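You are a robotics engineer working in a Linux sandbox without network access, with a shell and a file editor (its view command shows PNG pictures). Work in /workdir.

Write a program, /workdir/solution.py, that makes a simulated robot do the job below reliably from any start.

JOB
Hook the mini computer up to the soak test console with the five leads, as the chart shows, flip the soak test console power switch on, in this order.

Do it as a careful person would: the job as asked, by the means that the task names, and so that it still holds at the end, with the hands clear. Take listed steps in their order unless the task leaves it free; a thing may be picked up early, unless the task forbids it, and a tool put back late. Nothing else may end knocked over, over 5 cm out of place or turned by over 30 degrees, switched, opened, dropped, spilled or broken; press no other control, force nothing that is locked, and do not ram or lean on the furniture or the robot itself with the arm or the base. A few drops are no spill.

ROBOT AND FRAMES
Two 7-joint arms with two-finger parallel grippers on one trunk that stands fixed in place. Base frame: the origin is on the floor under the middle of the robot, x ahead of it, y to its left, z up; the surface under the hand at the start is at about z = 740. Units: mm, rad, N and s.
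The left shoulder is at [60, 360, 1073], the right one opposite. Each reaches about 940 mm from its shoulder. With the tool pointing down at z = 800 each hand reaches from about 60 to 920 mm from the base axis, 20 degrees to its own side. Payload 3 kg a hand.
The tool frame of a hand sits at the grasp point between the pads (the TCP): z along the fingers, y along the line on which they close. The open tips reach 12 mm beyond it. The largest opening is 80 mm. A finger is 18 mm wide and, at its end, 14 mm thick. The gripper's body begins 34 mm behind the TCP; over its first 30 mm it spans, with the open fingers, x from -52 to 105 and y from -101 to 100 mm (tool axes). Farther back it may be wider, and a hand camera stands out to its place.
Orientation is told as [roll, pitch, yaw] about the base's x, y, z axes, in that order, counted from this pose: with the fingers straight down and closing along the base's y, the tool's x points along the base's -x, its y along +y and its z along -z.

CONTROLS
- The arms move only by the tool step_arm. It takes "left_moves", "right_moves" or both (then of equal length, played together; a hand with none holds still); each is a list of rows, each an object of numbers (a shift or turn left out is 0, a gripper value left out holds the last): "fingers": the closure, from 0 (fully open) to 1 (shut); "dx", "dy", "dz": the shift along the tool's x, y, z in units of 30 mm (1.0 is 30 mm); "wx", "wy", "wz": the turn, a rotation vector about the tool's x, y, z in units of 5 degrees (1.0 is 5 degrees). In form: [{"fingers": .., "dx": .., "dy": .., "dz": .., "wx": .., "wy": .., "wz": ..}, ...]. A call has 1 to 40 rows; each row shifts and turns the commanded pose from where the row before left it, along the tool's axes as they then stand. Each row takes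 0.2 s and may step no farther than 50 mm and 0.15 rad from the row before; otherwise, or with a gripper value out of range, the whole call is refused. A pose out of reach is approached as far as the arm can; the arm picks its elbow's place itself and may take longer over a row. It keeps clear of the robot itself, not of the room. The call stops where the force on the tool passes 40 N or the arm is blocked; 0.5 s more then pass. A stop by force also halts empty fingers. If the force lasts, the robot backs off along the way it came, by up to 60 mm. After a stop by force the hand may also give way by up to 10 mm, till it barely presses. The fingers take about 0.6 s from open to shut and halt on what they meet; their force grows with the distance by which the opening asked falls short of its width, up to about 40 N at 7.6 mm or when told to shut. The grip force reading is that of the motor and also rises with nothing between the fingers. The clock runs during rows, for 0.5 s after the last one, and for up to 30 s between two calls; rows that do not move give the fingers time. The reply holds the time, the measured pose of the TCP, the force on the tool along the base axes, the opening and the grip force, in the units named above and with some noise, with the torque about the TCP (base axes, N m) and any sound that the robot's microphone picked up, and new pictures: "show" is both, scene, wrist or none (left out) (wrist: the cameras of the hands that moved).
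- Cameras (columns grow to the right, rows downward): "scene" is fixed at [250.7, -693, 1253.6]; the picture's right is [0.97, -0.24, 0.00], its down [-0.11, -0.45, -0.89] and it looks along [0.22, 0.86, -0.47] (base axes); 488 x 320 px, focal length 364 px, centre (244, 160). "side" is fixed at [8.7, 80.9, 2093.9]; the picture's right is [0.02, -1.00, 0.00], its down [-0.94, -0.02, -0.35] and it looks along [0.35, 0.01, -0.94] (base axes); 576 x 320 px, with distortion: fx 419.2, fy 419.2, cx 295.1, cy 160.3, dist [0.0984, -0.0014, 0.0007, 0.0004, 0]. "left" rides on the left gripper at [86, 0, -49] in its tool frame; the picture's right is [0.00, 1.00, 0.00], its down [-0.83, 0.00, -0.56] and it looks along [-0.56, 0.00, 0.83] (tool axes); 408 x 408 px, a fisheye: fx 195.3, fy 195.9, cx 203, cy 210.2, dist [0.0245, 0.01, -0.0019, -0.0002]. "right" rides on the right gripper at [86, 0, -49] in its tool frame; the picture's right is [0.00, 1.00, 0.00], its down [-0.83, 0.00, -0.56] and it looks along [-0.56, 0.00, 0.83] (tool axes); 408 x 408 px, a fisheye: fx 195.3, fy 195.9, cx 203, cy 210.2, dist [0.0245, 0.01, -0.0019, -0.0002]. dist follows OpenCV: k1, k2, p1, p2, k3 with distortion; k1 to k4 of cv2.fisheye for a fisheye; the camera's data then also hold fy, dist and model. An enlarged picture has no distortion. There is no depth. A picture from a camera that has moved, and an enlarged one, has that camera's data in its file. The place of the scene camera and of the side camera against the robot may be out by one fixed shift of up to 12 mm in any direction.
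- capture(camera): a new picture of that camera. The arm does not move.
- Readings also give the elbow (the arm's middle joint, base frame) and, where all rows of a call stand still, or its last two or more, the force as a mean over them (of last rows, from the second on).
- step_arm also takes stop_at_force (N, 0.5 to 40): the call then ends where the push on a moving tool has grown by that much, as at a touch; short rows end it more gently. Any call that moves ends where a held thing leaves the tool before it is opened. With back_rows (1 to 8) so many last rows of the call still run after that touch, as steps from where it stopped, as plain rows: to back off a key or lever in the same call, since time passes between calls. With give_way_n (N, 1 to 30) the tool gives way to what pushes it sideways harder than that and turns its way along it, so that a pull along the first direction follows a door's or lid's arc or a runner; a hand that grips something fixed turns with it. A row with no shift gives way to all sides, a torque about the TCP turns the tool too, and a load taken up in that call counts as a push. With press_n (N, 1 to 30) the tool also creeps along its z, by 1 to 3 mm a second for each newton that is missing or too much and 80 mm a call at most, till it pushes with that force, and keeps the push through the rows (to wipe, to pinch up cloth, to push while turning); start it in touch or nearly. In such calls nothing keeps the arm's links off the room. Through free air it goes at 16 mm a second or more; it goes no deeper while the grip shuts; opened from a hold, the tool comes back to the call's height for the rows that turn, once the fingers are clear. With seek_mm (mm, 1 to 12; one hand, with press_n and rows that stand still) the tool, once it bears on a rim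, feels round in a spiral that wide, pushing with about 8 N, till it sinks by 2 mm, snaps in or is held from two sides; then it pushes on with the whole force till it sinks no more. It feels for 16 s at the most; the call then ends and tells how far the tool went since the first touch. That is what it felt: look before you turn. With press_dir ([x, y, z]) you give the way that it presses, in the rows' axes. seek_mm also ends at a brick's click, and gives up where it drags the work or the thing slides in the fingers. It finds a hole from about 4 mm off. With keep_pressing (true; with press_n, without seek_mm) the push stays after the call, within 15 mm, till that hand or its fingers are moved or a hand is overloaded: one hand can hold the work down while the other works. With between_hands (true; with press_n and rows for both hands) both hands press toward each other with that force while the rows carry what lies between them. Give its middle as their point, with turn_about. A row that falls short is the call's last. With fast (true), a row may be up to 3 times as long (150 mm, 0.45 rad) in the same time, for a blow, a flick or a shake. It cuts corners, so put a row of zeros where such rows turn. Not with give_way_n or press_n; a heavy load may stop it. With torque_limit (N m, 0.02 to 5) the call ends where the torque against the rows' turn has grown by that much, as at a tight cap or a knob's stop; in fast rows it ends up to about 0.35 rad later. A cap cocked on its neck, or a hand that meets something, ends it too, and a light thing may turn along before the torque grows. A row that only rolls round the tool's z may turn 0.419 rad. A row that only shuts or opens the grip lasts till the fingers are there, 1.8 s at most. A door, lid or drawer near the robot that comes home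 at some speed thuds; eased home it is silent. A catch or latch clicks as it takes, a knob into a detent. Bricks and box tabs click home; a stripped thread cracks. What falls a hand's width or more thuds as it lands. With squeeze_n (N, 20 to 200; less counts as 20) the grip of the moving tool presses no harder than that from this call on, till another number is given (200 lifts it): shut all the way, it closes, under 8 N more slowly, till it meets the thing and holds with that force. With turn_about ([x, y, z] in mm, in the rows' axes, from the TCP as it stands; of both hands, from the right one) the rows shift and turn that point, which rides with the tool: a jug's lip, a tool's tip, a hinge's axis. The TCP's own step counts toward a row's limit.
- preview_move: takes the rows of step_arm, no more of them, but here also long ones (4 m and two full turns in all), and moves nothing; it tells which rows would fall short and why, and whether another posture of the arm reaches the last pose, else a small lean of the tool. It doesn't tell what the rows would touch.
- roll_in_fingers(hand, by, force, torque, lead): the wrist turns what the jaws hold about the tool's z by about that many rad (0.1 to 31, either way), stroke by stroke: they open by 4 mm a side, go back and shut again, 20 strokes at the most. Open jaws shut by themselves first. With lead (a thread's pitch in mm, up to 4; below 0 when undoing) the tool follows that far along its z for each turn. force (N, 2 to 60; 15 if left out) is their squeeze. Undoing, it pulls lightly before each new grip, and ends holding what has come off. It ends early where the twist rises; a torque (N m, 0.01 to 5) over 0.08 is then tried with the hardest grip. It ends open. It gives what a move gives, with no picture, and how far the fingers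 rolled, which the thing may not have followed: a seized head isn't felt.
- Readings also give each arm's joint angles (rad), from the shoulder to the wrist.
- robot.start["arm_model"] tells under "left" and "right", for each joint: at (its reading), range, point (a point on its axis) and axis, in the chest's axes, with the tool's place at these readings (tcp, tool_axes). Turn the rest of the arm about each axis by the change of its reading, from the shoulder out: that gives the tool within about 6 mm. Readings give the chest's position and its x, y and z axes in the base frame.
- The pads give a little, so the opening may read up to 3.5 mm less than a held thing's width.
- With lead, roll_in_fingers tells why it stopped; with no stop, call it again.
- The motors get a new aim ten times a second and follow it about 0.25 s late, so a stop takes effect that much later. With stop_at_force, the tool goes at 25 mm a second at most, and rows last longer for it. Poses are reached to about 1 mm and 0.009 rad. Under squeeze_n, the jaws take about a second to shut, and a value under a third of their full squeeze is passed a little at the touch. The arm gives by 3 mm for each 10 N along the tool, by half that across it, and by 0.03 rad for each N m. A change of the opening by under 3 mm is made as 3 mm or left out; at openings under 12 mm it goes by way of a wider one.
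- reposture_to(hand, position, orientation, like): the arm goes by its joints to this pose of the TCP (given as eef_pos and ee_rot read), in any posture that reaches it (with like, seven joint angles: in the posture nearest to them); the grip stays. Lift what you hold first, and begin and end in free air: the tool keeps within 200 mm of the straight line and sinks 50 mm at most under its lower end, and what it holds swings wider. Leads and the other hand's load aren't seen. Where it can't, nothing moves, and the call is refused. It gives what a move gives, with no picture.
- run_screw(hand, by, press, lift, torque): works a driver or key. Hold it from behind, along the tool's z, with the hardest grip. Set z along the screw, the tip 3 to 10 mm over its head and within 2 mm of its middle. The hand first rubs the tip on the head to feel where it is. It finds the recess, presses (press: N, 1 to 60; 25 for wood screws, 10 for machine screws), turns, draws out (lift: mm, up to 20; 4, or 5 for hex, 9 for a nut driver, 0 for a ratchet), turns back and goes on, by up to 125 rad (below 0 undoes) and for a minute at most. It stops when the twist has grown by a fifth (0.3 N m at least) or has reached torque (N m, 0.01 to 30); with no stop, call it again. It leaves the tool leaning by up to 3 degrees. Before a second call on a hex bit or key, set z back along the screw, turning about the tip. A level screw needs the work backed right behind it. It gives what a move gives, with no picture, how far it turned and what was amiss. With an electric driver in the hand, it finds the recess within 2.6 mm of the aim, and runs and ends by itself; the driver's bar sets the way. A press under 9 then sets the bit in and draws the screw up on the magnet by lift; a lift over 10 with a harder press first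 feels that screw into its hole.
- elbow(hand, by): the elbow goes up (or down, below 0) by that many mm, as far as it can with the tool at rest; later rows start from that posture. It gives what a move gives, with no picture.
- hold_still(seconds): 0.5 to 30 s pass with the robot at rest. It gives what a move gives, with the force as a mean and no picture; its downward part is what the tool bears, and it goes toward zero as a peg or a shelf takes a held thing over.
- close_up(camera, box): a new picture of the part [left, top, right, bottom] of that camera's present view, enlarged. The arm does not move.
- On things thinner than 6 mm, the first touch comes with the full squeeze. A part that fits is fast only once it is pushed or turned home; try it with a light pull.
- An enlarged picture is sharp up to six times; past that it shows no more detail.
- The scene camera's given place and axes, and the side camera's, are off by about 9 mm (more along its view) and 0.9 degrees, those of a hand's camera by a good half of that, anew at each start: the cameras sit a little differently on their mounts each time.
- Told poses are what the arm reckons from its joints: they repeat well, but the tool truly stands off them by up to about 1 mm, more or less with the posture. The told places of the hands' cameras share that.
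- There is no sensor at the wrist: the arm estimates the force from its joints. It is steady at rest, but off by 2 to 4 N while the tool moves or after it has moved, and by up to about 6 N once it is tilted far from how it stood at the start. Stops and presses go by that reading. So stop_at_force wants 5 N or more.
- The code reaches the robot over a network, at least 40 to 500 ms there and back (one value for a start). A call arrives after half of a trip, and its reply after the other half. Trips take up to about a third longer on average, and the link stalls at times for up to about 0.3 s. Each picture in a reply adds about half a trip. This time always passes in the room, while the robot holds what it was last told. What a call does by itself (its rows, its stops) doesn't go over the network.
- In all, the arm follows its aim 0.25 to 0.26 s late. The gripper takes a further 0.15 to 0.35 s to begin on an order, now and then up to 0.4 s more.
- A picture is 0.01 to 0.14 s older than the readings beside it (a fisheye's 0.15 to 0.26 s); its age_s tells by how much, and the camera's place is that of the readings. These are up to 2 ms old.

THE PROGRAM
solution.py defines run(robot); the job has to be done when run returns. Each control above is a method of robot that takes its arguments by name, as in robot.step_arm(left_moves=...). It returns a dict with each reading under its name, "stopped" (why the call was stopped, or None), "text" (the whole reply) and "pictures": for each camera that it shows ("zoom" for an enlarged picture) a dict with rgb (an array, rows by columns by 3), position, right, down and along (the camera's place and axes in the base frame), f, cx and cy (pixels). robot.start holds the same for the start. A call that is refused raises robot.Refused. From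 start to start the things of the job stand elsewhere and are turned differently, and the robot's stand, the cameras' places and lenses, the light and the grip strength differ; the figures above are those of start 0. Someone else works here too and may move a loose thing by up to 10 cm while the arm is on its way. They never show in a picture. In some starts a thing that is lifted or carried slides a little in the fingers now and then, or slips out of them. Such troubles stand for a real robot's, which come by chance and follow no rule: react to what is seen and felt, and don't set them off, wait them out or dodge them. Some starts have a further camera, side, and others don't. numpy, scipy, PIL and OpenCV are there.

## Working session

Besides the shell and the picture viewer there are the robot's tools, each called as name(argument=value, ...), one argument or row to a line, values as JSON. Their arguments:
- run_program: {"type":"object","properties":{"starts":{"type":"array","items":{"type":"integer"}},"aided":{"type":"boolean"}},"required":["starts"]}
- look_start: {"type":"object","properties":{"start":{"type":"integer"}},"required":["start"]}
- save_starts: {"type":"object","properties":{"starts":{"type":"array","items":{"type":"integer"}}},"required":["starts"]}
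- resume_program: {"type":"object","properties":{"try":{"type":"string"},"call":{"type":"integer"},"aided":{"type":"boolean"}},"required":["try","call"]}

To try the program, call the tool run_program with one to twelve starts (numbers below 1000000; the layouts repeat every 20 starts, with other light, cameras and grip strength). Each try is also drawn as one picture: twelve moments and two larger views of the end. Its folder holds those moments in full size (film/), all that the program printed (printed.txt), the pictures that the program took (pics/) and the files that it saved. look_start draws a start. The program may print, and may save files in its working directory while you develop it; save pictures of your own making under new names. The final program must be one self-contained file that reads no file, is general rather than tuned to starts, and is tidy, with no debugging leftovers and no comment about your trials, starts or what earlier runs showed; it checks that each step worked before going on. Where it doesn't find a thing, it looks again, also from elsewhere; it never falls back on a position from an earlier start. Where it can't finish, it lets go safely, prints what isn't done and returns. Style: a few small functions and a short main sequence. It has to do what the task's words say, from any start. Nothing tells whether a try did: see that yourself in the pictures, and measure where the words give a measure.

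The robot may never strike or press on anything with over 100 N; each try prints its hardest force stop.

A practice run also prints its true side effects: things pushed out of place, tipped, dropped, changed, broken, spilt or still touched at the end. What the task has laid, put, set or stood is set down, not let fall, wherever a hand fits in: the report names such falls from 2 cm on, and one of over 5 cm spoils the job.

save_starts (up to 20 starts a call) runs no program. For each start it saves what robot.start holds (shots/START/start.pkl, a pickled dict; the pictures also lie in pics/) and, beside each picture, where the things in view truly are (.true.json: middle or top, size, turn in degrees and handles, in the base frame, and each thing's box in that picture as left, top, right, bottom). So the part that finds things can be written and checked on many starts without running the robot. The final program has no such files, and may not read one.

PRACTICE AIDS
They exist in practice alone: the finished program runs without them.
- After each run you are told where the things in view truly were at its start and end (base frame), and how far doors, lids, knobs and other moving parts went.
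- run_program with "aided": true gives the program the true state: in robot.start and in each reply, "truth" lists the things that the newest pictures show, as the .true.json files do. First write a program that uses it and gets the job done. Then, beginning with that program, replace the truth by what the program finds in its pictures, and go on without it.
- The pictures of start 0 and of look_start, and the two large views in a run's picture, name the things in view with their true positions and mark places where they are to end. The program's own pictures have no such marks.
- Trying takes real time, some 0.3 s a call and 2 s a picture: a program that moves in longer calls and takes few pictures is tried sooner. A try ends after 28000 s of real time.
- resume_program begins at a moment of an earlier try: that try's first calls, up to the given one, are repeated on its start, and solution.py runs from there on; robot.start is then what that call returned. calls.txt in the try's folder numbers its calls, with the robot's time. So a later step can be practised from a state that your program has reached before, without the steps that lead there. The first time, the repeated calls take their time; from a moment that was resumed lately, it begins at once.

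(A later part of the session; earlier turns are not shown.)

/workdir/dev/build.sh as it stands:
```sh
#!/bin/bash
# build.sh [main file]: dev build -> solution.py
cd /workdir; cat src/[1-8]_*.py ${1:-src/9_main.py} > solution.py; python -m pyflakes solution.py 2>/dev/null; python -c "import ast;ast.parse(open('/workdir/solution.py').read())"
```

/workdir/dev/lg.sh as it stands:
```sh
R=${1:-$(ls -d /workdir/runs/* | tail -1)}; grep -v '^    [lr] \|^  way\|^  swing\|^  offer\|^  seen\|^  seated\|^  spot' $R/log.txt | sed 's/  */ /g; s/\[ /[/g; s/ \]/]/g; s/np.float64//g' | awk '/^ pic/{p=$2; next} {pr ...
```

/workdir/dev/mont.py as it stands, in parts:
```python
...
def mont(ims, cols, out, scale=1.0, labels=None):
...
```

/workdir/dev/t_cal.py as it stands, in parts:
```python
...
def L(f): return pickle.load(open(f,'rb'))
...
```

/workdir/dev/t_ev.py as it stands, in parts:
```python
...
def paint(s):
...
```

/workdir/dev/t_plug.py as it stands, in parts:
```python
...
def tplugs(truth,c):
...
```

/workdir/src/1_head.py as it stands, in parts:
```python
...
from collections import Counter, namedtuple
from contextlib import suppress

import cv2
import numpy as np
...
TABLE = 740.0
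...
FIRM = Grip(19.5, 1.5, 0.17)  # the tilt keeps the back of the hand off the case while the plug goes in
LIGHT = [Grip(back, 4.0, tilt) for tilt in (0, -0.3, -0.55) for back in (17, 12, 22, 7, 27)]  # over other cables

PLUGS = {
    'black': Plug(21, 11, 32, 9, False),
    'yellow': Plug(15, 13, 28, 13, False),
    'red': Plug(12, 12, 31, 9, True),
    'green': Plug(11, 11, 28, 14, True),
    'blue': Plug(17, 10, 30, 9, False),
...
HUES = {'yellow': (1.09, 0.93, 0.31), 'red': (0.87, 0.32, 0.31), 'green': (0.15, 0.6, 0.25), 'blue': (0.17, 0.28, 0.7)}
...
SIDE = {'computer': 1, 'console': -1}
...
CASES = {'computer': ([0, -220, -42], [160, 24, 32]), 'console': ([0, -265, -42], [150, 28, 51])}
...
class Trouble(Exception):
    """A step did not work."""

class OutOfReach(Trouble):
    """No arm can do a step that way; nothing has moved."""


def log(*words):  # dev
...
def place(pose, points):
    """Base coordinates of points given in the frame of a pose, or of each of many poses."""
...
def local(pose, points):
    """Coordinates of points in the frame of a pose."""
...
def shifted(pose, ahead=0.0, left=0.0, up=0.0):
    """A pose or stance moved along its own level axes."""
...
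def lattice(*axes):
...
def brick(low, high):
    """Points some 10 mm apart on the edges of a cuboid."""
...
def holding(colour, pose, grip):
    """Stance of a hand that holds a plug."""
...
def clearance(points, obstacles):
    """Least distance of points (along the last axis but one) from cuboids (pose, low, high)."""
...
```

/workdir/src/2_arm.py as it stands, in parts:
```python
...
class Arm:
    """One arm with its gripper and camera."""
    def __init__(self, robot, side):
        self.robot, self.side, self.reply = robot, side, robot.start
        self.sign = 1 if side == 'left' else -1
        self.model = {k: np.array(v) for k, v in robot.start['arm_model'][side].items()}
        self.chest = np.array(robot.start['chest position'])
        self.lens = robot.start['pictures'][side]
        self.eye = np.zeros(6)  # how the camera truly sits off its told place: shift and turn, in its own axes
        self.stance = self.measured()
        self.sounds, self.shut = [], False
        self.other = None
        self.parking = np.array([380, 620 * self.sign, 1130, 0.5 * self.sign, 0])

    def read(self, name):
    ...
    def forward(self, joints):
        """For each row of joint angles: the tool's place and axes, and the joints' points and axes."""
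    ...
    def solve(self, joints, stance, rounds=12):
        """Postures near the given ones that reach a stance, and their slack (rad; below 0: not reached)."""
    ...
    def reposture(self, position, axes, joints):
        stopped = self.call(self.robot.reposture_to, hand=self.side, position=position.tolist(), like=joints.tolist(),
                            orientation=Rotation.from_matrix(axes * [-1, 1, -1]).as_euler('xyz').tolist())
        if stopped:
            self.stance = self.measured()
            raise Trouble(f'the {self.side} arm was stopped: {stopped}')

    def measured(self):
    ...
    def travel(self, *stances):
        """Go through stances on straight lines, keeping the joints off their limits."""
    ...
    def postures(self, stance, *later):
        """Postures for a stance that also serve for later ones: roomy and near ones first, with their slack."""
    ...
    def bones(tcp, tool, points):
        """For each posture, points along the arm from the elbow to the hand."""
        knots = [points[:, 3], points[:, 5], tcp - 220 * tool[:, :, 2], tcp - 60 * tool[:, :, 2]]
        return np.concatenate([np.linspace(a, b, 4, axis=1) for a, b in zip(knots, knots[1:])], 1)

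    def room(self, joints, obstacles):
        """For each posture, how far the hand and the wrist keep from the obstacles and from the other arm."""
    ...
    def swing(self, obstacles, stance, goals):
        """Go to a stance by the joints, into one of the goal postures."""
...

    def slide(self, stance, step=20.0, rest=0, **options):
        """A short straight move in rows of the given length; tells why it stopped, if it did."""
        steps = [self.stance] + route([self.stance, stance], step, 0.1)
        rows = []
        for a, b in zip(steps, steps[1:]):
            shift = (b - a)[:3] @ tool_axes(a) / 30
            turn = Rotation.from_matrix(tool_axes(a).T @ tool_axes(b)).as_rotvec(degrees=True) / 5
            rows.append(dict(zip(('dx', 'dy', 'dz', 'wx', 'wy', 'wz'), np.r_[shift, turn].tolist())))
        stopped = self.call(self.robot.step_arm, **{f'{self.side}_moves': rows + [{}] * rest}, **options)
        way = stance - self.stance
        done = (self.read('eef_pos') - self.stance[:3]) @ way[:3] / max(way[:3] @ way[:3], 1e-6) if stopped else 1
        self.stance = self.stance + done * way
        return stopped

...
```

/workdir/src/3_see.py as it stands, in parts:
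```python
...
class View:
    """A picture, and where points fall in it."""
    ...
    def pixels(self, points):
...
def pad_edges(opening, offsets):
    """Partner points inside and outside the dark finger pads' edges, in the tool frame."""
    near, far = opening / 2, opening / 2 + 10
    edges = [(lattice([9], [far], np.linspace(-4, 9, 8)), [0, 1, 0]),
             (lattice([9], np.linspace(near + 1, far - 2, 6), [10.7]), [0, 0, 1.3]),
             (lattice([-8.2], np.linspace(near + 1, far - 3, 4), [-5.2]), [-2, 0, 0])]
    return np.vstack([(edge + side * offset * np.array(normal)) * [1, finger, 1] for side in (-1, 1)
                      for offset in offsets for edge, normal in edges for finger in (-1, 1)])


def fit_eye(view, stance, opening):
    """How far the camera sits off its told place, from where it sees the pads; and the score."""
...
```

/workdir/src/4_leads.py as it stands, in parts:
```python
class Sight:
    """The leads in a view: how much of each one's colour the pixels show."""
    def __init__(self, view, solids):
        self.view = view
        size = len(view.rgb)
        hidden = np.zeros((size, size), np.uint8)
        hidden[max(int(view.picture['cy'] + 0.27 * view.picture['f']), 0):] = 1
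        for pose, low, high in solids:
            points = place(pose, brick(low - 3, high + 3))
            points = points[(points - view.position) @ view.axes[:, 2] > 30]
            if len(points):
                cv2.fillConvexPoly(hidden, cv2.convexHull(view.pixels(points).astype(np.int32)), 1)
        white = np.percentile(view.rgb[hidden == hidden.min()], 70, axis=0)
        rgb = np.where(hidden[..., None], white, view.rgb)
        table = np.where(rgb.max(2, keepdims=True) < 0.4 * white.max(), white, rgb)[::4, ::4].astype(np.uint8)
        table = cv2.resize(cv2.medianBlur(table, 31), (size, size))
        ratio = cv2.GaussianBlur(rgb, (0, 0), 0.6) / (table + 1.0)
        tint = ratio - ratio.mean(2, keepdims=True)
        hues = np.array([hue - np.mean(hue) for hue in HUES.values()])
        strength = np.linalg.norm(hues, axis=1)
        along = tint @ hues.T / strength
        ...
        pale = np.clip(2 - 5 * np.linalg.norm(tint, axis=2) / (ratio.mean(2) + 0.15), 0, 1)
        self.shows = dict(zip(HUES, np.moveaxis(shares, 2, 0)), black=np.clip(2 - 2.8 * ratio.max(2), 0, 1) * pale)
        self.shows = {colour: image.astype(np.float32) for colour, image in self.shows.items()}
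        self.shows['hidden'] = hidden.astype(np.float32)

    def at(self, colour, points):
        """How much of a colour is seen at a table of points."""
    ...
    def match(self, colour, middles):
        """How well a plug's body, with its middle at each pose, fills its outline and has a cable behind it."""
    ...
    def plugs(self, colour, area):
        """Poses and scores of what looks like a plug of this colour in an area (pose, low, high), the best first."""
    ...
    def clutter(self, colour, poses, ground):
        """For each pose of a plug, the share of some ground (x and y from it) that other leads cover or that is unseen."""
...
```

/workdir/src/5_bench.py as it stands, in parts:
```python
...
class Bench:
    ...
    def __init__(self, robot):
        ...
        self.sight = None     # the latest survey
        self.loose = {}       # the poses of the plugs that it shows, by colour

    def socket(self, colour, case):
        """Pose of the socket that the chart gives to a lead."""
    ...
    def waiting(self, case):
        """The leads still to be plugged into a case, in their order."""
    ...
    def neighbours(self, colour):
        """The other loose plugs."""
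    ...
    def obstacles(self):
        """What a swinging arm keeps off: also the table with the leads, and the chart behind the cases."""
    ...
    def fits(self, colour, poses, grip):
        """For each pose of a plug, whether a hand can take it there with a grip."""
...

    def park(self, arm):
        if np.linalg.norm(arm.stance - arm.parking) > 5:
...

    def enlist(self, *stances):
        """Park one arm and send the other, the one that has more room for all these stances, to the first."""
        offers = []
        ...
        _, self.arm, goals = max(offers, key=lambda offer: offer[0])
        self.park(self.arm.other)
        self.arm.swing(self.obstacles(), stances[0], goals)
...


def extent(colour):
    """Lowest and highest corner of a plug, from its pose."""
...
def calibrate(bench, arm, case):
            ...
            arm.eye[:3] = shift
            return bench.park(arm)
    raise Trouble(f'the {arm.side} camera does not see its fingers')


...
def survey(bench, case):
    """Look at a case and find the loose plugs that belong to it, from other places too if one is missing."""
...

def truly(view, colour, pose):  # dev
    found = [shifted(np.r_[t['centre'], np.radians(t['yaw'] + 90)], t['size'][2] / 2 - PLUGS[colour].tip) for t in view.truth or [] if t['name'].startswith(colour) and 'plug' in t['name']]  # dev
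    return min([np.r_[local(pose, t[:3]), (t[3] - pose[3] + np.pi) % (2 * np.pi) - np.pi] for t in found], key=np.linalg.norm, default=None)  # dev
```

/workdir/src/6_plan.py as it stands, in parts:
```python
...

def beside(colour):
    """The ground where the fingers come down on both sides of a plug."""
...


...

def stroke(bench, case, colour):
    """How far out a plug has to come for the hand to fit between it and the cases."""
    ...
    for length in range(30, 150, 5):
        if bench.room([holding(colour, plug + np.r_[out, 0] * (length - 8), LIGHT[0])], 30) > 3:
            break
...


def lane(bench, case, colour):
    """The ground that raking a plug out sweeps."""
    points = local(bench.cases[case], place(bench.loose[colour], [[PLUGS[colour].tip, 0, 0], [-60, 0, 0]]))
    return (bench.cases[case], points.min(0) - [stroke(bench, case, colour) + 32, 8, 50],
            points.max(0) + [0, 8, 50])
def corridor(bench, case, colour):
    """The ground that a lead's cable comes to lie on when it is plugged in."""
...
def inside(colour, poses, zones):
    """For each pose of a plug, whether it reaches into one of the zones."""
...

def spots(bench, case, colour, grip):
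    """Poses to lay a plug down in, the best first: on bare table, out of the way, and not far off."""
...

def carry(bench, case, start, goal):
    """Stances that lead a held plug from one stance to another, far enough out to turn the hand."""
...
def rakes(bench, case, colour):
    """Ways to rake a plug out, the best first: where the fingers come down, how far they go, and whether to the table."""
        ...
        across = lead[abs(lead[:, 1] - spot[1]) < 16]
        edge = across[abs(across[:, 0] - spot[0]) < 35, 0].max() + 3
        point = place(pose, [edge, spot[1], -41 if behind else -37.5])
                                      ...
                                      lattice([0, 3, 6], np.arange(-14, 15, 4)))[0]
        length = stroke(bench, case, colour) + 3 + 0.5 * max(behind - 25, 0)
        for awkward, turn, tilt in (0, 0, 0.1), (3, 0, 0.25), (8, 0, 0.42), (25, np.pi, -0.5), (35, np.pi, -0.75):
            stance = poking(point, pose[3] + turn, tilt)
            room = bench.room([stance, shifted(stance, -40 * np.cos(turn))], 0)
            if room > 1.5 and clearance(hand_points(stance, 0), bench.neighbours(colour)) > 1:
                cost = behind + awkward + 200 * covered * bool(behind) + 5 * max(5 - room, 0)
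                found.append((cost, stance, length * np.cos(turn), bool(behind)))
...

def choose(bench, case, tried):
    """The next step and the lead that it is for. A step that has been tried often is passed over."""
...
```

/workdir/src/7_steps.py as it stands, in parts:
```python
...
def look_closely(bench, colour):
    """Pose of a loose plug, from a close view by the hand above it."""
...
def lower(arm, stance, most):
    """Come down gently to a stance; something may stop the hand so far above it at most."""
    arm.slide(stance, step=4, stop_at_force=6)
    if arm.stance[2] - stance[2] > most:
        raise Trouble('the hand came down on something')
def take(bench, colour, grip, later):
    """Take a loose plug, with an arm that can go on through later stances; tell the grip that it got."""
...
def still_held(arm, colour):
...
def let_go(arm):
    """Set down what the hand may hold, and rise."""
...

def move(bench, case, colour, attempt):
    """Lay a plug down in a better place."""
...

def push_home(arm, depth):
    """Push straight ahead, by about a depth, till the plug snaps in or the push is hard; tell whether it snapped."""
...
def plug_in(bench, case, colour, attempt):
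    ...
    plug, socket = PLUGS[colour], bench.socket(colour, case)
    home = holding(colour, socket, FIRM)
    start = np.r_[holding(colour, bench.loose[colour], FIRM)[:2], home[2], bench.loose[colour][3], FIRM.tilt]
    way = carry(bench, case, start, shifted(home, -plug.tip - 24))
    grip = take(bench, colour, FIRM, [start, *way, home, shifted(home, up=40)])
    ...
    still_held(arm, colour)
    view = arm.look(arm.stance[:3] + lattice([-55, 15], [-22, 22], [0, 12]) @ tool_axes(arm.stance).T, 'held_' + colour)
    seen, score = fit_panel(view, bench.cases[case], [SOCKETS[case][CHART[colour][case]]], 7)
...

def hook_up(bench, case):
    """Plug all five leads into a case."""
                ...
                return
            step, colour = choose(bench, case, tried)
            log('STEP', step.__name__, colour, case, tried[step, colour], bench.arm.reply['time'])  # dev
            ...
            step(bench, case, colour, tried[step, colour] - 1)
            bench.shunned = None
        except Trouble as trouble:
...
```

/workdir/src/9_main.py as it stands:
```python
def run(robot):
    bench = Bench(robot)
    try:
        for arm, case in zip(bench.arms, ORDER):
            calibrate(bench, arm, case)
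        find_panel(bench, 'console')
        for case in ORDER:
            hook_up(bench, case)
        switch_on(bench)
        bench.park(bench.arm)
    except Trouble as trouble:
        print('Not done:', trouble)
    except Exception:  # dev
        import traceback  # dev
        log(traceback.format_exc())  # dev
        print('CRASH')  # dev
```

```bash
cd /workdir; cat > dev/t_show.py <<'E'
from t_plug import *
# t_show.py rundir cols scale n n n ...  (n+ = evidence)
d=sorted(glob.glob(f'runs/{sys.argv[1]}*'))[0]; ims=[];lab=[]
for n in sys.argv[4:]:
    f=glob.glob(f"{d}/{int(n.strip('+')):03d}_*.pkl")[0]; p=L(f); v=View(p,p['eye'])
    ims.append(paint(Sight(v,[])) if '+' in n else v.rgb[...,::-1].astype(np.uint8)); lab.append(f.split('/')[-1][:-4])
mont(ims,int(sys.argv[2]),'v/a.png',float(sys.argv[3]),lab)
E
python dev/t_show.py 023 4 0.9 17 20 20+ 30+ 12 15 24 28
grep -B3 -m1 'came down' runs/023_start8/log.txt | cut -c1-130; grep -B2 REFUSED runs/023_start8/log.txt | grep -v REFUSED | sed 's/  */ /g' | cut -c1-170 | head -30
```

```text
    l repo 113.1 [458.4 364.1 818.4] [-0.   -0.42  0.  ] F [-0.7  0.3 -0.6] w 0.0 q [-1.56 -0.76  1.91  2.7   2.06  0.55 -1.43]  
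    l repo 114.1 [459.7 363.8 777.7] [ 0.   -0.42 -0.  ] F [-1.5  0.4  0.2] w 0.0 q [-1.66 -0.9   2.05  2.65  2.23  0.62 -1.49]  
    l step 115.8 [459.7 363.9 765.9] [ 0.   -0.42 -0.  ] F [-1.4  1.  -1.2] w 0.0 q [-1.68 -0.93  2.08  2.63  2.26  0.65 -1.5 ] st
TROUBLE the hand came down on something
 r repo 160.1 [388.2 327.2 896.5] [-0.19 0.09 1.5 ] F [-0.8 0.1 -1.7] w 0.0 q [ 1.09 0.91 0.13 1.14 -0.34 1.15 -0.19] 
 r repo 161.8 [377.8 315.6 935.9] [-0.05 0.06 0.74] F [ 0.8 0.8 -1.3] w 0.0 q [ 1.08 0.83 0.09 1.15 -0.1 1.23 0.44] 
 way attempt 0 dist 0.69 slack 0.58 room 58.01
 way attempt 0 dist 0.7 slack 0.58 room 58.01
--
 r repo 207.8 [ 420. 178.7 1073.9] [-0.43 -0.03 1.28] F [-1.3 0.2 0.6] w 80.0 q [ 0.75 0.26 0.36 1.78 -0.58 1.08 0.09] 
 r repo 210.0 [364.2 301. 960.5] [-0.2 -0.07 1.14] F [-0.2 -1.3 0.3] w 80.0 q [ 0.86 0.67 0.42 1.45 -0.54 1.06 0.33] 
 way attempt 0 dist 0.61 slack 0.15 room 41.0
 way attempt 0 dist 0.6 slack 0.15 room 41.0
 way attempt 0 dist 0.59 slack 0.15 room 41.0
--
 swing left [358.8 311.5 980.99 0. -0.2 ] 8
 way attempt 0 dist 0.97 slack 0.29 room -139.84
 way attempt 0 dist 0.95 slack 0.29 room -139.84
 way attempt 0 dist 0.95 slack 0.29 room -139.84
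 way attempt 0 dist 0.94 slack 0.29 room -139.84
--
 swing right [289.88 365.11 816.85 0.91 0.17] 8
 way attempt 0 dist 0.93 slack 0.04 room 40.02
```

View /workdir/v/a.png

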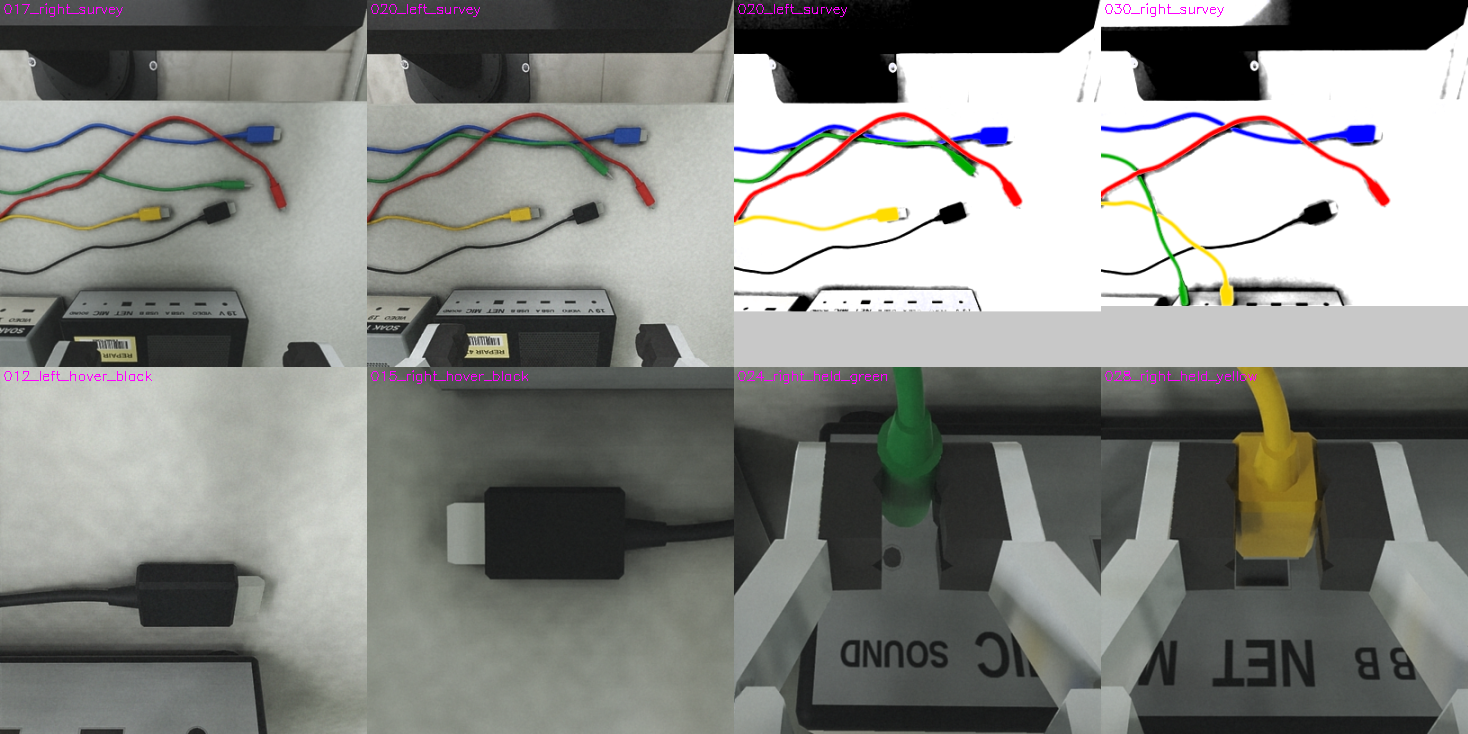

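```bash
cd /workdir; cat > dev/t_arm.py <<'E'
from t_cal import *
import re
class R:
    def __init__(s,n): s.start=L(f'shots/{n%20}/start.pkl')
def arms(n):
    r=R(n); a,b=Arm(r,'left'),Arm(r,'right'); a.other,b.other=b,a; return {'l':a,'r':b}
def links(a,q):
    tcp,tool,P,_=a.forward(q[None]); k=[P[0,0],P[0,2],P[0,3],P[0,4],P[0,5],P[0,6],tcp[0]-200*tool[0,:,2],tcp[0]-60*tool[0,:,2]]
    return np.vstack([np.linspace(x,y,6) for x,y in zip(k,k[1:])]),P[0]
if __name__=='__main__':
    d=sorted(glob.glob(f'runs/{sys.argv[1]}*'))[0]; A=arms(int(d.split('start')[1])); Q={k:a.read('joint angles') for k,a in A.items()}; last='';D=[]
    for l in open(d+'/log.txt'):
        m=re.match(r'    ([lr]) .* q \[([^]]*)\]',l)
        if m: Q[m[1]]=np.array(m[2].split(),float); last=l
        (a,pa),(b,pb)=links(A['l'],Q['l']),links(A['r'],Q['r']); M=np.linalg.norm(a[:,None]-b,axis=2)
        if m: D.append(M.min())
        if 'REFUSED' in l and last:
            print(last[:13],round(M.min()),np.array(np.unravel_index(M.argmin(),M.shape))//6,Q['l'],Q['r'],pa[3].round(),pb[3].round()); last=''
    print(np.sort(D)[:12].round())
E
python dev/t_arm.py 023
cat > /tmp/t.py <<'E'
import sys; sys.path.insert(0,'/workdir/dev')
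from t_plug import *
p=L(glob.glob('runs/023*/030*')[0]); v=View(p,p['eye']); s=Sight(v,[])
q=s.plugs('blue',(np.array([476,371,782,0.]),(-265,-50),(-150,100)))[0][0]
P=place(q,np.insert(beside('blue'),2,-3,axis=1))[None]
for c in s.shows: print(c,s.at(c,P).reshape(7,14).mean(0))
E
python /tmp/t.py
```

```text
    r repo 16 235 [0 2] [-1.69 -0.71  0.81  2.35  0.51  1.36 -0.63] [ 1.08  0.83  0.09  1.15 -0.1   1.23  0.44] [ 139.  206. 1350.] [ 189. -102. 1226.]
    r repo 21 239 [2 5] [-1.47 -0.59  0.67  2.37  0.37  1.29 -0.5 ] [ 0.86  0.67  0.42  1.45 -0.54  1.06  0.33] [  99.  234. 1372.] [ 201. -145. 1274.]
    r hold 21 258 [2 5] [-1.47 -0.59  0.67  2.37  0.37  1.29 -0.5 ] [ 0.87  0.78  0.37  1.18 -0.08  1.3   1.17] [  99.  234. 1372.] [ 216. -129. 1244.]
[215. 215. 222. 224. 233. 235. 235. 236. 236. 236. 236. 236.]
yellow [0. 0. 0. 0. 0. 0. 0. 0. 0. 0. 0. 0. 0. 0.]
red [0. 0. 0. 0. 0. 0. 0. 0. 0. 0. 0. 0. 0. 0.]
green [0. 0. 0. 0. 0. 0. 0. 0. 0. 0. 0. 0. 0. 0.]
blue [0.   0.   0.   0.   0.   0.   0.   0.05 0.   0.   0.   0.   0.   0.  ]
black [0.62 0.09 0.   0.   0.   0.   0.   0.   0.   0.   0.   0.   0.   0.  ]
hidden [0. 0. 0. 0. 0. 0. 0. 0. 0. 0. 0. 0. 0. 0.]
```

```bash
cd /workdir; cat > /tmp/t.py <<'E'
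import sys; sys.path.insert(0,'/workdir/dev')
from t_arm import *
A=arms(8)
for h,t in ((1.57,0),(1.57,0.17),(1.57,-0.3),(1.57,0.35),(-1.57,0)):
  print(h,t)
  for x in (235,260,290):
    print('  ',x,*['%4.2f/%4.2f '%tuple(a.postures(np.array([x,y,818.,h,t]),np.array([x,y,756.,h,t]))[1].max(initial=0) for a in A.values()) for y in (0,100,200,300,380,450,520)])
E
time python /tmp/t.py
```

```text
1.57 0
   235 0.38/0.45  0.19/0.57  0.00/0.19  0.00/0.00  0.00/0.00  0.00/0.00  0.26/0.00 
   260 0.44/0.48  0.24/0.64  0.21/0.28  0.00/0.04  0.00/0.00  0.00/0.00  0.22/0.00 
   290 0.52/0.52  0.29/0.74  0.19/0.40  0.25/0.19  0.00/0.15  0.23/0.00  0.18/0.00 
1.57 0.17
   235 0.53/0.38  0.26/0.61  0.10/0.22  0.10/0.00  0.00/0.00  0.00/0.00  0.19/0.00 
   260 0.57/0.38  0.30/0.68  0.08/0.31  0.21/0.06  0.08/0.00  0.19/0.00  0.28/0.00 
   290 0.61/0.44  0.35/0.68  0.14/0.43  0.17/0.20  0.24/0.15  0.27/0.00  0.29/0.00 
1.57 -0.3
   235 0.38/0.60  0.33/0.31  0.14/0.00  0.00/0.00  0.00/0.00  0.13/0.00  0.09/0.00 
   260 0.41/0.64  0.38/0.40  0.21/0.11  0.16/0.00  0.22/0.00  0.11/0.00  0.14/0.00 
   290 0.45/0.68  0.36/0.51  0.29/0.24  0.26/0.15  0.17/0.00  0.07/0.00  0.20/0.00 
1.57 0.35
   235 0.64/0.45  0.26/0.61  0.10/0.26  0.13/0.00  0.00/0.00  0.00/0.00  0.13/0.00 
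   260 0.67/0.45  0.31/0.64  0.15/0.35  0.11/0.08  0.15/0.00  0.17/0.00  0.21/0.00 
   290 0.72/0.45  0.39/0.68  0.20/0.46  0.08/0.22  0.20/0.15  0.29/0.14  0.30/0.00 
-1.57 0
   235 0.45/0.45  0.19/0.57  0.00/0.19  0.00/0.00  0.00/0.00  0.00/0.00  0.00/0.00 
   260 0.48/0.48  0.23/0.64  0.19/0.28  0.00/0.04  0.00/0.00  0.00/0.00  0.21/0.00 
   290 0.53/0.53  0.29/0.74  0.15/0.40  0.00/0.19  0.00/0.15  0.22/0.00  0.17/0.00 
real	0m6.003s
user	0m6.147s
sys	0m0.040s
```

```bash
cd /workdir; python - <<'E'
s=open('src/3_see.py').read()
s=s.replace("opening / 2, opening / 2 + 10","opening / 2, opening / 2 + 9.45")
s=s.replace("(lattice([9], np.linspace(near + 1, far - 2, 6), [10.7])","(lattice([8], np.linspace(near + 1, far - 2, 6), [10])")
s=s.replace("(lattice([-8.2], np.linspace(near + 1, far - 3, 4), [-5.2])","(lattice([-9], np.linspace(near + 1, far - 3, 4), [-6])")
open('src/3_see.py','w').write(s)
s=open('src/4_leads.py').read()
s=s.replace("""        self.shows = dict(zip(HUES, np.moveaxis(shares, 2, 0)), black=np.clip(2 - 2.8 * ratio.max(2), 0, 1) * pale)
        self.shows = {colour: image.astype(np.float32) for colour, image in self.shows.items()}
        self.shows['hidden'] = hidden.astype(np.float32)
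""","""        dark = np.clip(2 - 2.8 * ratio.max(2), 0, 1) * pale
        broad = np.ones((int(36 * view.picture['f'] / (view.position[2] - TABLE)),) * 2)
        shows = dict(zip(HUES, np.moveaxis(shares, 2, 0)), hidden=hidden,
                     black=cv2.morphologyEx(dark, cv2.MORPH_TOPHAT, broad))
        self.shows = {name: image.astype(np.float32) for name, image in shows.items()}
""")
open('src/4_leads.py','w').write(s)
E
dev/build.sh
cat > /tmp/t.py <<'E'
import sys; sys.path.insert(0,'/workdir/dev')
from t_plug import *
fs=sorted(glob.glob('runs/013*/*survey.pkl'))+['runs/023_start8/005_left_survey.pkl','runs/023_start8/014_right_survey.pkl']+sorted(glob.glob('runs/023*/*hover*.pkl'))
for f in fs:
    d=f.rsplit('/',1)[0]; side='left' if 'left' in f else 'right'
    p=L(glob.glob(d+f'/*{side}_pads.pkl')[0]); v=View(p,np.zeros(6))
    st=np.r_[p['pos'],p['rot'][2],-p['rot'][1]]; e,sc=fit_eye(v,st,float(p['width'])); eye=np.r_[e,0,0,0]
    p=L(f); s=Sight(View(p,eye),[]); E=[]
    for c in PLUGS:
        if 'hover' in f and c not in f: continue
        for t in tplugs(p['truth'],c):
            px=s.view.pixels(t[:3])
            if (px<20).any() or (px>388).any(): continue
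            q,sc=s.plugs(c,(t,(-45,-25),(15,25)))[0]
            if sc>0.45: E.append(local(np.r_[t[:3],p['stance'][3]],q[:3])[:2])
    print(f[5:],e,np.median(E,0),round(sc,2))
p=L('runs/023_start8/015_right_hover_black.pkl'); 
cv2.imwrite('v/a.png',paint(Sight(View(p,p['eye']),[(np.array([475.9,371,782,0]),*np.array(CASES['computer']))]))[::2,::2])
E
sed -i "s#runs/023_start8/005_left_survey.pkl#runs/023_start8/005_left_survey.pkl#" /tmp/t.py; python /tmp/t.py
```

```text
013_start14/003_left_survey.pkl [-0.51  2.9   2.64] [-0.61  2.06] 0.78
013_start14/006_right_survey.pkl [-1.8   1.73 -3.33] [-2.16  0.15] 0.68
013_start15/003_left_survey.pkl [ -3.62  -3.91 -12.74] [-0.13  1.64] 0.75
013_start15/006_right_survey.pkl [1.93 6.95 5.1 ] [-1.04 -0.11] 0.73
013_start16/003_left_survey.pkl [-2.87  0.67  1.02] [ 0.84 -0.76] 0.8
013_start16/006_right_survey.pkl [ 2.38 -5.96 -2.18] [-0.79 -2.64] 0.74
013_start27/003_left_survey.pkl [-2.64 -0.38  4.4 ] [-3.28 -2.36] 0.65
013_start27/006_right_survey.pkl [-2.62 -1.61  1.77] [0.42 0.28] 0.73
013_start33/003_left_survey.pkl [ 1.26 -1.5   2.68] [-0.74 -0.63] 0.79
013_start33/006_right_survey.pkl [ 3.2   3.25 -3.29] [ 0.41 -1.69] 0.72
023_start8/005_left_survey.pkl [ 0.49 -0.16 -7.8 ] [-4.08  1.75] 0.86
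023_start8/014_right_survey.pkl [-5.88 -8.05 -0.46] [-1.43  1.72] 0.85
023_start8/006_left_hover_yellow.pkl [ 0.49 -0.16 -7.8 ] [-2.32  0.54] 0.95
023_start8/009_left_hover_red.pkl [ 0.49 -0.16 -7.8 ] [0.3  1.45] 0.95
023_start8/012_left_hover_black.pkl [ 0.49 -0.16 -7.8 ] [-2.72  0.45] 0.91
023_start8/015_right_hover_black.pkl [-5.88 -8.05 -0.46] [-0.64  0.4 ] 0.89
023_start8/018_left_hover_green.pkl [ 0.49 -0.16 -7.8 ] [-0.82  2.07] 0.98
023_start8/023_right_hover_green.pkl [-5.88 -8.05 -0.46] [ 0.49 -0.18] 0.87
023_start8/027_right_hover_yellow.pkl [-5.88 -8.05 -0.46] [-1.53  0.95] 0.89
```

View /workdir/v/a.png

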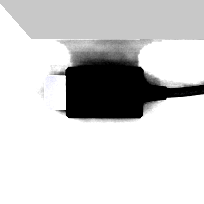

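```bash
cd /workdir
python - <<'E'
s=open('src/1_head.py').read()
s=s.replace("for tilt in (0, -0.3, -0.55) for back","for tilt in (0, 0.17, -0.3, 0.33, -0.55) for back")
s=s.replace('''class OutOfReach(Trouble):
    """No arm can do a step that way; nothing has moved."""''','''class NoWay(Trouble):
    """A step cannot be done that way; nothing has been touched."""''')
open('src/1_head.py','w').write(s)

s=open('src/2_arm.py').read()
s=s.replace("np.array([380, 620 * self.sign, 1130, 0.5 * self.sign, 0])","np.array([370, 660 * self.sign, 1105, 0.77 * self.sign, 0])")
s=s.replace("""        if stopped:
            self.stance = self.measured()
            raise""","""        self.stance = self.measured()
        if stopped:
            raise""")
s=s.replace("""from the elbow to the hand.\"\"\"
        knots = [points[:, 3],""","""from the shoulder to the hand.\"\"\"
        knots = [points[:, 1], points[:, 3],""")
s=s.replace('''    def slide(self''','''    def park(self, obstacles):
        """Go out of the way, with the elbow up."""
        if np.linalg.norm(self.stance - self.parking) > 5:
            upright = np.array([[self.parking[3], -0.36, 0, 2.36, 0, 1.14, 0]])
            self.swing(obstacles, self.parking, self.solve(upright, self.parking)[0])

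    def slide(self''')
open('src/2_arm.py','w').write(s)

s=open('src/5_bench.py').read()
a=s.index("    def park(self, arm)"); b=s.index("    def enlist(")
s=s[:a]+s[b:]
s=s.replace("self.park(self.arm.other)","self.arm.other.park(self.obstacles())").replace("return bench.park(arm)","return arm.park(bench.obstacles())").replace("OutOfReach","NoWay")
s=s.replace("""        self.loose = {} ""","""        self.edge = {}        # for each case, how far before it the table is known to reach
        self.loose = {} """)
s=s.replace("""

def truly(""","""    bench.edge.setdefault(case, max([150] + [-local(pose, plug[:3])[0] for plug in bench.loose.values()]))


def truly(""")
open('src/5_bench.py','w').write(s)

s=open('src/6_plan.py').read()
a=s.index("def beside("); b=s.index("def stroke(")
s=s[:a]+'''def covered(bench, colour, poses, back, reach=18):
    """For each pose of a plug, how much other leads cover the ground where the fingers come down to take it."""
    edge = PLUGS[colour].width / 2 + np.arange(2, reach, 2)
    return bench.sight.clutter(colour, poses, lattice(np.arange(-9, 10, 3) - back, np.r_[-edge, edge]))


def grips(bench, colour):
    """The light grips that a plug can be taken with where it lies, the best first."""
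    pose = bench.loose[colour][None]
    return sorted((grip for grip in LIGHT if bench.fits(colour, pose, grip)[0]),
                  key=lambda grip: abs(grip.tilt) + abs(grip.back - 17) / 30 + 2 * covered(bench, colour, pose, grip.back, 7)[0])


'''+s[b:]
s=s.replace("(length - 8)","(length - 5)").replace("stroke(bench, case, colour) + 32","stroke(bench, case, colour) + 40")
a=s.index("def spots("); b=s.index("def carry(")
s=s[:a]+'''def spots(bench, case, colour):
    """Poses to draw a plug to, the best first: out of the way, on bare table, and with no slack in its cable."""
    pose, plug, now = bench.cases[case], PLUGS[colour], bench.loose[colour]
    cable = bench.sight.cable(colour, now)
    anchor = cable[-1] - [0, SIDE[case] * 8 * (25 - len(cable)), 0]
    points = place(pose, lattice(np.arange(-min(bench.edge[case], 210), -50, 5), np.arange(-380, 170, 8), [0]))
    points[:, 2] = now[2]
    poses = np.c_[points, np.arctan2(*(points - anchor)[:, 1::-1].T)]
    earlier = bench.waiting(case)[:bench.waiting(case).index(colour)]
    stuck = [other for other in bench.loose if other != colour and not grips(bench, other)]
    zones = [corridor(bench, case, other) for other in earlier] + [lane(bench, case, other) for other in stuck]
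    swept = np.concatenate([np.linspace(anchor, now[:3] + share * (points - now[:3]), 14, axis=1)[:, 3:-3]
                            for share in (0.3, 0.6, 1)], axis=1)
    slack = np.linalg.norm(now[:3] - anchor) - np.linalg.norm(points - anchor, axis=1)
    cost = (np.linalg.norm(points - now[:3], axis=1) + 3 * np.maximum(slack, 0) + 3 * np.maximum(300 - points[:, 0], 0)
            + 2000 * (covered(bench, colour, poses, FIRM.back) + bench.sight.clutter(colour, poses, brick(*extent(colour))[:, :2]))
            + 1500 * inside(colour, poses, zones) + 200 * (clearance(swept, bench.neighbours(colour)) < 5)
            + 400 * (clearance(place(poses, brick(*extent(colour))), bench.neighbours(colour)) < 22))
    if case == 'console':
        needed = np.linalg.norm(place(poses, [-45, 0, 0]) - place(bench.socket(colour, 'computer'), [-42, 0, 0]), axis=1)
        cost += 100 * np.maximum(needed - 380, 0)
    order = np.argsort(cost)[:700]
    for shift in (0, 6):
        order = order[bench.fits(colour, poses[order] + [shift, 0, 0, 0], LIGHT[0] if earlier else FIRM)]
    log('  spot costs', cost[order][:60:12])  # dev
    return poses[order]


'''+s[b:]
s=s.replace("""edge = across[abs(across[:, 0] - spot[0]) < 35, 0].max() + 3""","""edge = across[abs(across[:, 0] - spot[0]) < 35, 0].max() + 5""")
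s=s.replace("""stroke(bench, case, colour) + 3 + 0.5""","""stroke(bench, case, colour) + 5 + 0.5""")
s=s.replace("""            room = bench.room([stance, shifted(stance, -40 * np.cos(turn))], 0)
            if room > 1.5 and""","""            room = bench.room([shifted(stance, -back * np.cos(turn)) for back in (3, 40)], 0)
            if room > 1 and""").replace("5 * max(5 - room, 0)","6 * max(6 - room, 0)")
s=s[:s.index("def choose(")]+'''def choices(bench, case, tried):
    """Steps that bring the work on, each with its lead, the most urgent first."""
    pose, first = bench.cases[case], bench.waiting(case)[0]
    outermost = sorted(bench.loose, key=lambda colour: local(pose, bench.loose[colour][:3])[0])
    free = [colour for colour in outermost if grips(bench, colour)]

    def clearing(zone, owner):
        return [(move, colour) for colour in free if colour != owner and tried[move, colour] < 4
                and inside(colour, bench.loose[colour][None], [zone])]

    for colour in outermost:
        if colour not in free and (colour == first or tried[rake, colour] < 4):
            yield from clearing(lane(bench, case, colour), colour)
            yield rake, colour
    if first in free:
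        yield from clearing(corridor(bench, case, first), first)
        log('  covered', first, covered(bench, first, bench.loose[first][None], FIRM.back))  # dev
        if covered(bench, first, bench.loose[first][None], FIRM.back) > 0.03 and tried[stage, first] <= tried[plug_in, first]:
            yield stage, first
        if tried[plug_in, first] <= 2 * tried[move, first] + 1:
            yield plug_in, first
        yield from ((step, first) for step in (move, plug_in, rake))


'''
open('src/6_plan.py','w').write(s)

s=open('src/7_steps.py').read()
s=s.replace("OutOfReach","NoWay").replace("arm.slide(stance, step=4, stop_at_force=6)\n    if arm.stance","arm.slide(stance, step=2.5, stop_at_force=6)\n    if arm.stance")
a=s.index("def move("); b=s.index("def push_home(")
s=s[:a]+'''def move(bench, case, colour, attempt, most_covered=1):
    """Draw a plug to a better place."""
    options, places = grips(bench, colour), spots(bench, case, colour)[:60]
    places = places[covered(bench, colour, places, FIRM.back) <= most_covered] if len(places) else places
    for spot, grip in product(places[::12], options[attempt % 2:] + options[:attempt % 2]):
        start, end = (holding(colour, pose, grip) for pose in (bench.loose[colour], spot))
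        if not bench.fits(colour, spot[None], grip)[0]:
            continue
        way = carry(bench, case, shifted(start, up=22), shifted(end, up=22))
        with suppress(NoWay):
            grip = take(bench, colour, grip, [*way, end])
            log('  to', local(bench.cases[case], spot[:3]), spot[3], grip)  # dev
            arm = bench.arm
            arm.travel(shifted(arm.stance, up=22), *way)
            still_held(arm, colour)
            arm.slide(holding(colour, spot, grip), step=4, stop_at_force=6)
            arm.grip(PLUGS[colour].width + 7)
            return let_go(arm)
    raise NoWay(f'there is no place for the {colour} plug')


def stage(bench, case, colour, attempt):
    """Draw a plug to where the table is bare round it."""
    move(bench, case, colour, attempt, 0.015)


def rake(bench, case, colour, attempt):
    """Draw a plug away from the cases with shut fingers."""
    options = rakes(bench, case, colour)
    for stance, length, to_table in options[2 * attempt % max(len(options), 1):][:30]:
        lookout, out = shifted(stance, -10 if length > 0 else 80, 0, 75), -np.sign(length)
        with suppress(NoWay):
            arm = bench.enlist(lookout, shifted(stance, up=60), stance, shifted(stance, -length))
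            log('  rake', local(bench.cases[case], stance[:3]), stance[3:], length, to_table, bench.room([stance], 0))  # dev
            stance[:2] += (look_closely(bench, colour) - bench.loose[colour])[:2]
            arm.grip(0)
            arm.travel(shifted(stance, 9 * out, 0, 60), shifted(stance, 9 * out, 0, 17))
            if arm.slide(shifted(stance, up=15), step=1.2, stop_at_force=5):
                arm.slide(shifted(arm.stance, out))
            lower(arm, np.r_[arm.stance[:2], stance[2] - 3 * to_table, stance[3:]], 3.5)
            arm.slide(shifted(arm.stance, up=0.6))
            arm.slide(shifted(arm.stance, -length), step=5, stop_at_force=15)
            arm.slide(shifted(arm.stance, -5 * out, 0, 14))
            return let_go(arm)
    raise NoWay(f'the fingers cannot get behind the {colour} plug')


'''+s[b:]
s=s.replace("""    home = holding(colour, socket, FIRM)
""","""    if not bench.fits(colour, bench.loose[colour][None], FIRM)[0]:
        raise NoWay(f'there is no room for a firm grip on the {colour} plug')
    home = holding(colour, socket, FIRM)
""").replace("-plug.tip - 24","-plug.tip - 32").replace("lattice([-55, 15]","lattice([-65, 15]")
a=s.index("            step, colour = choose("); b=s.index("            bench.shunned = None")
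s=s[:a]+"            advance(bench, case, tried)\n"+s[b:]
s=s.replace('''def hook_up(''','''def advance(bench, case, tried):
    """Do the most urgent step that there is a way for."""
    for step, colour in choices(bench, case, tried):
        log('STEP', step.__name__, colour, case, tried[step, colour], bench.arm.reply['time'])  # dev
        tried[step, colour] += 1
        with suppress(NoWay):
            return step(bench, case, colour, tried[step, colour] - 1)
    raise Trouble(f'no way is found to plug the {bench.waiting(case)[0]} lead into the {case}')


def hook_up(''')
open('src/7_steps.py','w').write(s)
s=open('src/9_main.py').read()
s=s.replace("bench.park(bench.arm)","bench.arm.park(bench.obstacles())")
open('src/9_main.py','w').write(s)
s=open('src/1_head.py').read()
s=s.replace("from contextlib import suppress\n","from contextlib import suppress\nfrom itertools import product\n")
open('src/1_head.py','w').write(s)
E
dev/build.sh
```

```text
(no output)
```

run_program(
  starts=[8],
  aided=true,
)

```text
start 8: the program ran to its end; ended at 1073 s after 797 calls; force stops 0; side effects: none; picture: runs/024_start8/film.png
truly, at the start (base frame, mm): red power lead middle [354.0, 169.0, 743.0]; red power plug middle [351.0, 406.0, 746.0], turned 3.0 degrees; red power plug middle [374.0, -67.0, 746.0], turned -171.0 degrees; black video lead middle [446.0, 128.0, 742.0]; black video plug middle [447.0, 366.0, 745.0], turned 0.0 degrees; black video plug middle [446.0, -111.0, 745.0], turned 180.0 degrees; blue usb lead middle [269.0, 163.0, 742.0]; blue usb plug middle [263.0, 400.0, 745.0], turned 1.0 degrees; blue usb plug middle [274.0, -74.0, 745.0], turned -179.0 degrees; yellow network lead middle [372.0, 31.0, 742.0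]; yellow network plug middle [409.0, 264.0, 746.0], turned -9.0 degrees; yellow network plug middle [333.0, -203.0, 746.0], turned 168.0 degrees; green sound lead middle [319.0, 137.0, 742.0]; green sound plug middle [321.0, 376.0, 745.0], turned -1.0 degrees; green sound plug middle [317.0, -102.0, 745.0], turned 179.0 degrees; soak test console power switch middle [521.0, -113.0, 839.0], turned to -0.0 degrees (shut 0.0, open 26.0)
truly, at the end (base frame, mm): red power lead middle [381.0, 217.0, 759.0]; red power plug middle [482.0, 375.0, 781.0], turned -90.0 degrees; red power plug middle [477.0, 59.0, 781.0], turned -94.0 degrees; black video lead middle [372.0, 219.0, 757.0]; black video plug middle [480.0, 342.0, 781.0], turned -92.0 degrees; black video plug middle [476.0, 94.0, 781.0], turned -89.0 degrees; blue usb lead middle [379.0, 109.0, 764.0]; blue usb plug middle [479.0, 270.0, 781.0], turned -87.0 degrees; blue usb plug middle [474.0, -44.0, 782.0], turned -92.0 degrees; yellow network lead middle [399.0, 97.0, 757.0]; yellow network plug middle [482.0, 239.0, 782.0], turned -91.0 degrees; yellow network plug middle [476.0, -10.0, 782.0], turned -91.0 degrees; green sound lead middle [368.0, 58.0, 759.0]; green sound plug middle [480.0, 180.0, 782.0], turned -91.0 degrees; green sound plug middle [476.0, -78.0, 782.0], turned -92.0 degrees; soak test console power switch middle [523.0, -112.0, 839.0], turned to 25.6 degrees (shut 0.0, open 26.0)
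truly, parts that move: soak test console power switch turns from 0 (shut) to 26 (open) degrees: -0 at the start, -0 to 26 on the way, 25.6 at the end
```

```bash
cd /workdir; cp -r src /tmp/src_024; bash dev/lg.sh runs/024_start8 135 | grep -v 'PANEL\|hover\|covered' | sed 's/Grip(back=//; s/height=//; s/tilt=//' | head -120
```

```text
1:EYE left [0.49 -0.15 -8.] 0.63344324
2:EYE right [-5.81 -7.96 -0.43] 0.6622176
5:STEP rake yellow computer 0 28.5
5: rake [-50.4 -111.53 -23.65] [0. 0.25] 50.0 False 11.97
8:STEP move green computer 0 61.1
9: held green 17, (4.0), 0) -1.6
9: to [-165. 60. -36.28] 1.56 17, (4.0), 0)
11:STEP move red computer 0 87.5
12: held red 17, (4.0), 0) -1.7
12: to [-130. 68. -35.72] 1.55 17, (4.0), 0)
14:STEP rake black computer 0 113.2
14: rake [-14. -6.56 -22.87] [0. 0.42] 85.0 False 0.89
17:STEP plug_in green computer 0 140.9
18: held green 19.5, (1.5), 0.17) -1.6
19: socket [11.84 -0.53 -0.55] 0.732461 in hand [-1.84 0.37 -1. -0.]
19: pushed 15.0 9.82 ['heard: snap']
21:STEP plug_in yellow computer 0 215.8
22: held yellow 19.5, (1.5), 0.17) -0.9
23: socket [1.07 -0.72 -1.08] 0.6828529 in hand [1.25 0.87 -1. 0.01]
23: pushed 6.0 10.85 ['heard: snap']
25:STEP stage blue computer 0 269.7
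26: held blue 17, (4.0), 0.17) -1.2
26: to [-175. 60. -37.68] 1.31 17, (4.0), 0.17)
28:STEP plug_in blue computer 0 317.8
29: held blue 19.5, (1.5), 0.17) -0.9
30: socket [5.95 -0.56 -0.65] 0.79976827 in hand [0.66 0.11 0. -0.]
30: pushed 4.0 8.83 ['heard: snap']
32:STEP stage black computer 0 369.6
33: held black 17, (4.0), 0) -0.9
33: to [-180. -4. -35.92] 2.11 17, (4.0), 0)
35:STEP plug_in black computer 0 402.9
36: held black 19.5, (1.5), 0.17) -0.9
37: socket [5.01 -1.49 0.47] 0.8264051 in hand [0.85 -0.08 0. -0.]
37: pushed 22.0 17.99 ['heard: snap']
40:STEP stage red computer 0 479.6
41: held red 17, (4.0), 0) -1.7
41: to [-190. 60. -36.55] 1.71 17, (4.0), 0)
43:STEP plug_in red computer 0 524.0
44: held red 19.5, (1.5), 0.17) -1.5
45: socket [6.49 -0.89 -0.11] 0.867338 in hand [-2.86 0.02 0. 0.01]
45: pushed 8.0 12.77 ['heard: snap']
48:STEP move red console 0 587.1
49: held red 12, (4.0), 0) -1.7
49: to [-179.28 -116. -35.87] -1.85 12, (4.0), 0)
51:STEP rake black console 0 615.9
51: rake [-30.05 -164.4 -22.87] [-0.02 0.42] 70.0 False 1.74
54:STEP stage black console 0 641.8
55: held black 17, (4.0), 0) -0.9
55: to [-134.28 -156. -36.15] -1.75 17, (4.0), 0)
57:STEP plug_in black console 0 673.2
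58: held black 19.5, (1.5), 0.17) 0.4
59: socket [4.08 -0.47 -0.15] 0.8346367 in hand [-2.6 -0.39 2. -0.01]
59: pushed 12.0 11.18 ['heard: snap']
61:STEP plug_in red console 0 727.6
62: held red 19.5, (1.5), 0.17) -1.7
63: socket [4.03 -0.48 -0.03] 0.7990637 in hand [-1.86 -0.62 -1. -0.]
63: pushed 8.0 9.75 ['heard: snap']
65:STEP stage yellow console 0 780.8
66: held yellow 17, (4.0), 0) -0.9
66: to [-114.28 -220. -35.16] -1.53 17, (4.0), 0)
68:STEP plug_in yellow console 0 811.8
68:STEP move yellow console 0 811.8
69: held yellow 22, (4.0), 0) -0.9
69: to [-124.28 -204. -35.15] -1.81 22, (4.0), 0)
71:STEP plug_in yellow console 1 842.4
72: held yellow 19.5, (1.5), 0.17) -0.9
73: socket [7.96 -0.61 -0.42] 0.8654394 in hand [-0.44 -0.88 -1. -0.01]
73: pushed 6.0 14.83 ['heard: snap']
75:STEP stage blue console 0 899.5
76: held blue 17, (4.0), 0) -1.2
76: to [-164.28 -180. -36.71] -1.36 17, (4.0), 0)
78:STEP plug_in blue console 0 924.5
79: held blue 19.5, (1.5), 0.17) -0.9
80: socket [5.25 -0.67 -0.69] 0.8714442 in hand [-0.25 -0.85 -1. -0.]
80: pushed 6.0 10.51 ['heard: snap']
82:STEP stage green console 0 971.2
83: held green 17, (4.0), 0) -1.6
83: to [-174.28 -260. -35.95] -1.46 17, (4.0), 0)
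85:STEP plug_in green console 0 995.2
86: held green 19.5, (1.5), 0.17) -1.6
87: socket [2.71 -0.66 -1.2] 0.8872335 in hand [-2.71 -0.98 0. -0.]
87: pushed 11.0 15.01 ['heard: snap']
89:SWITCH [7.99 0.26 0.55] 0.61265975
```

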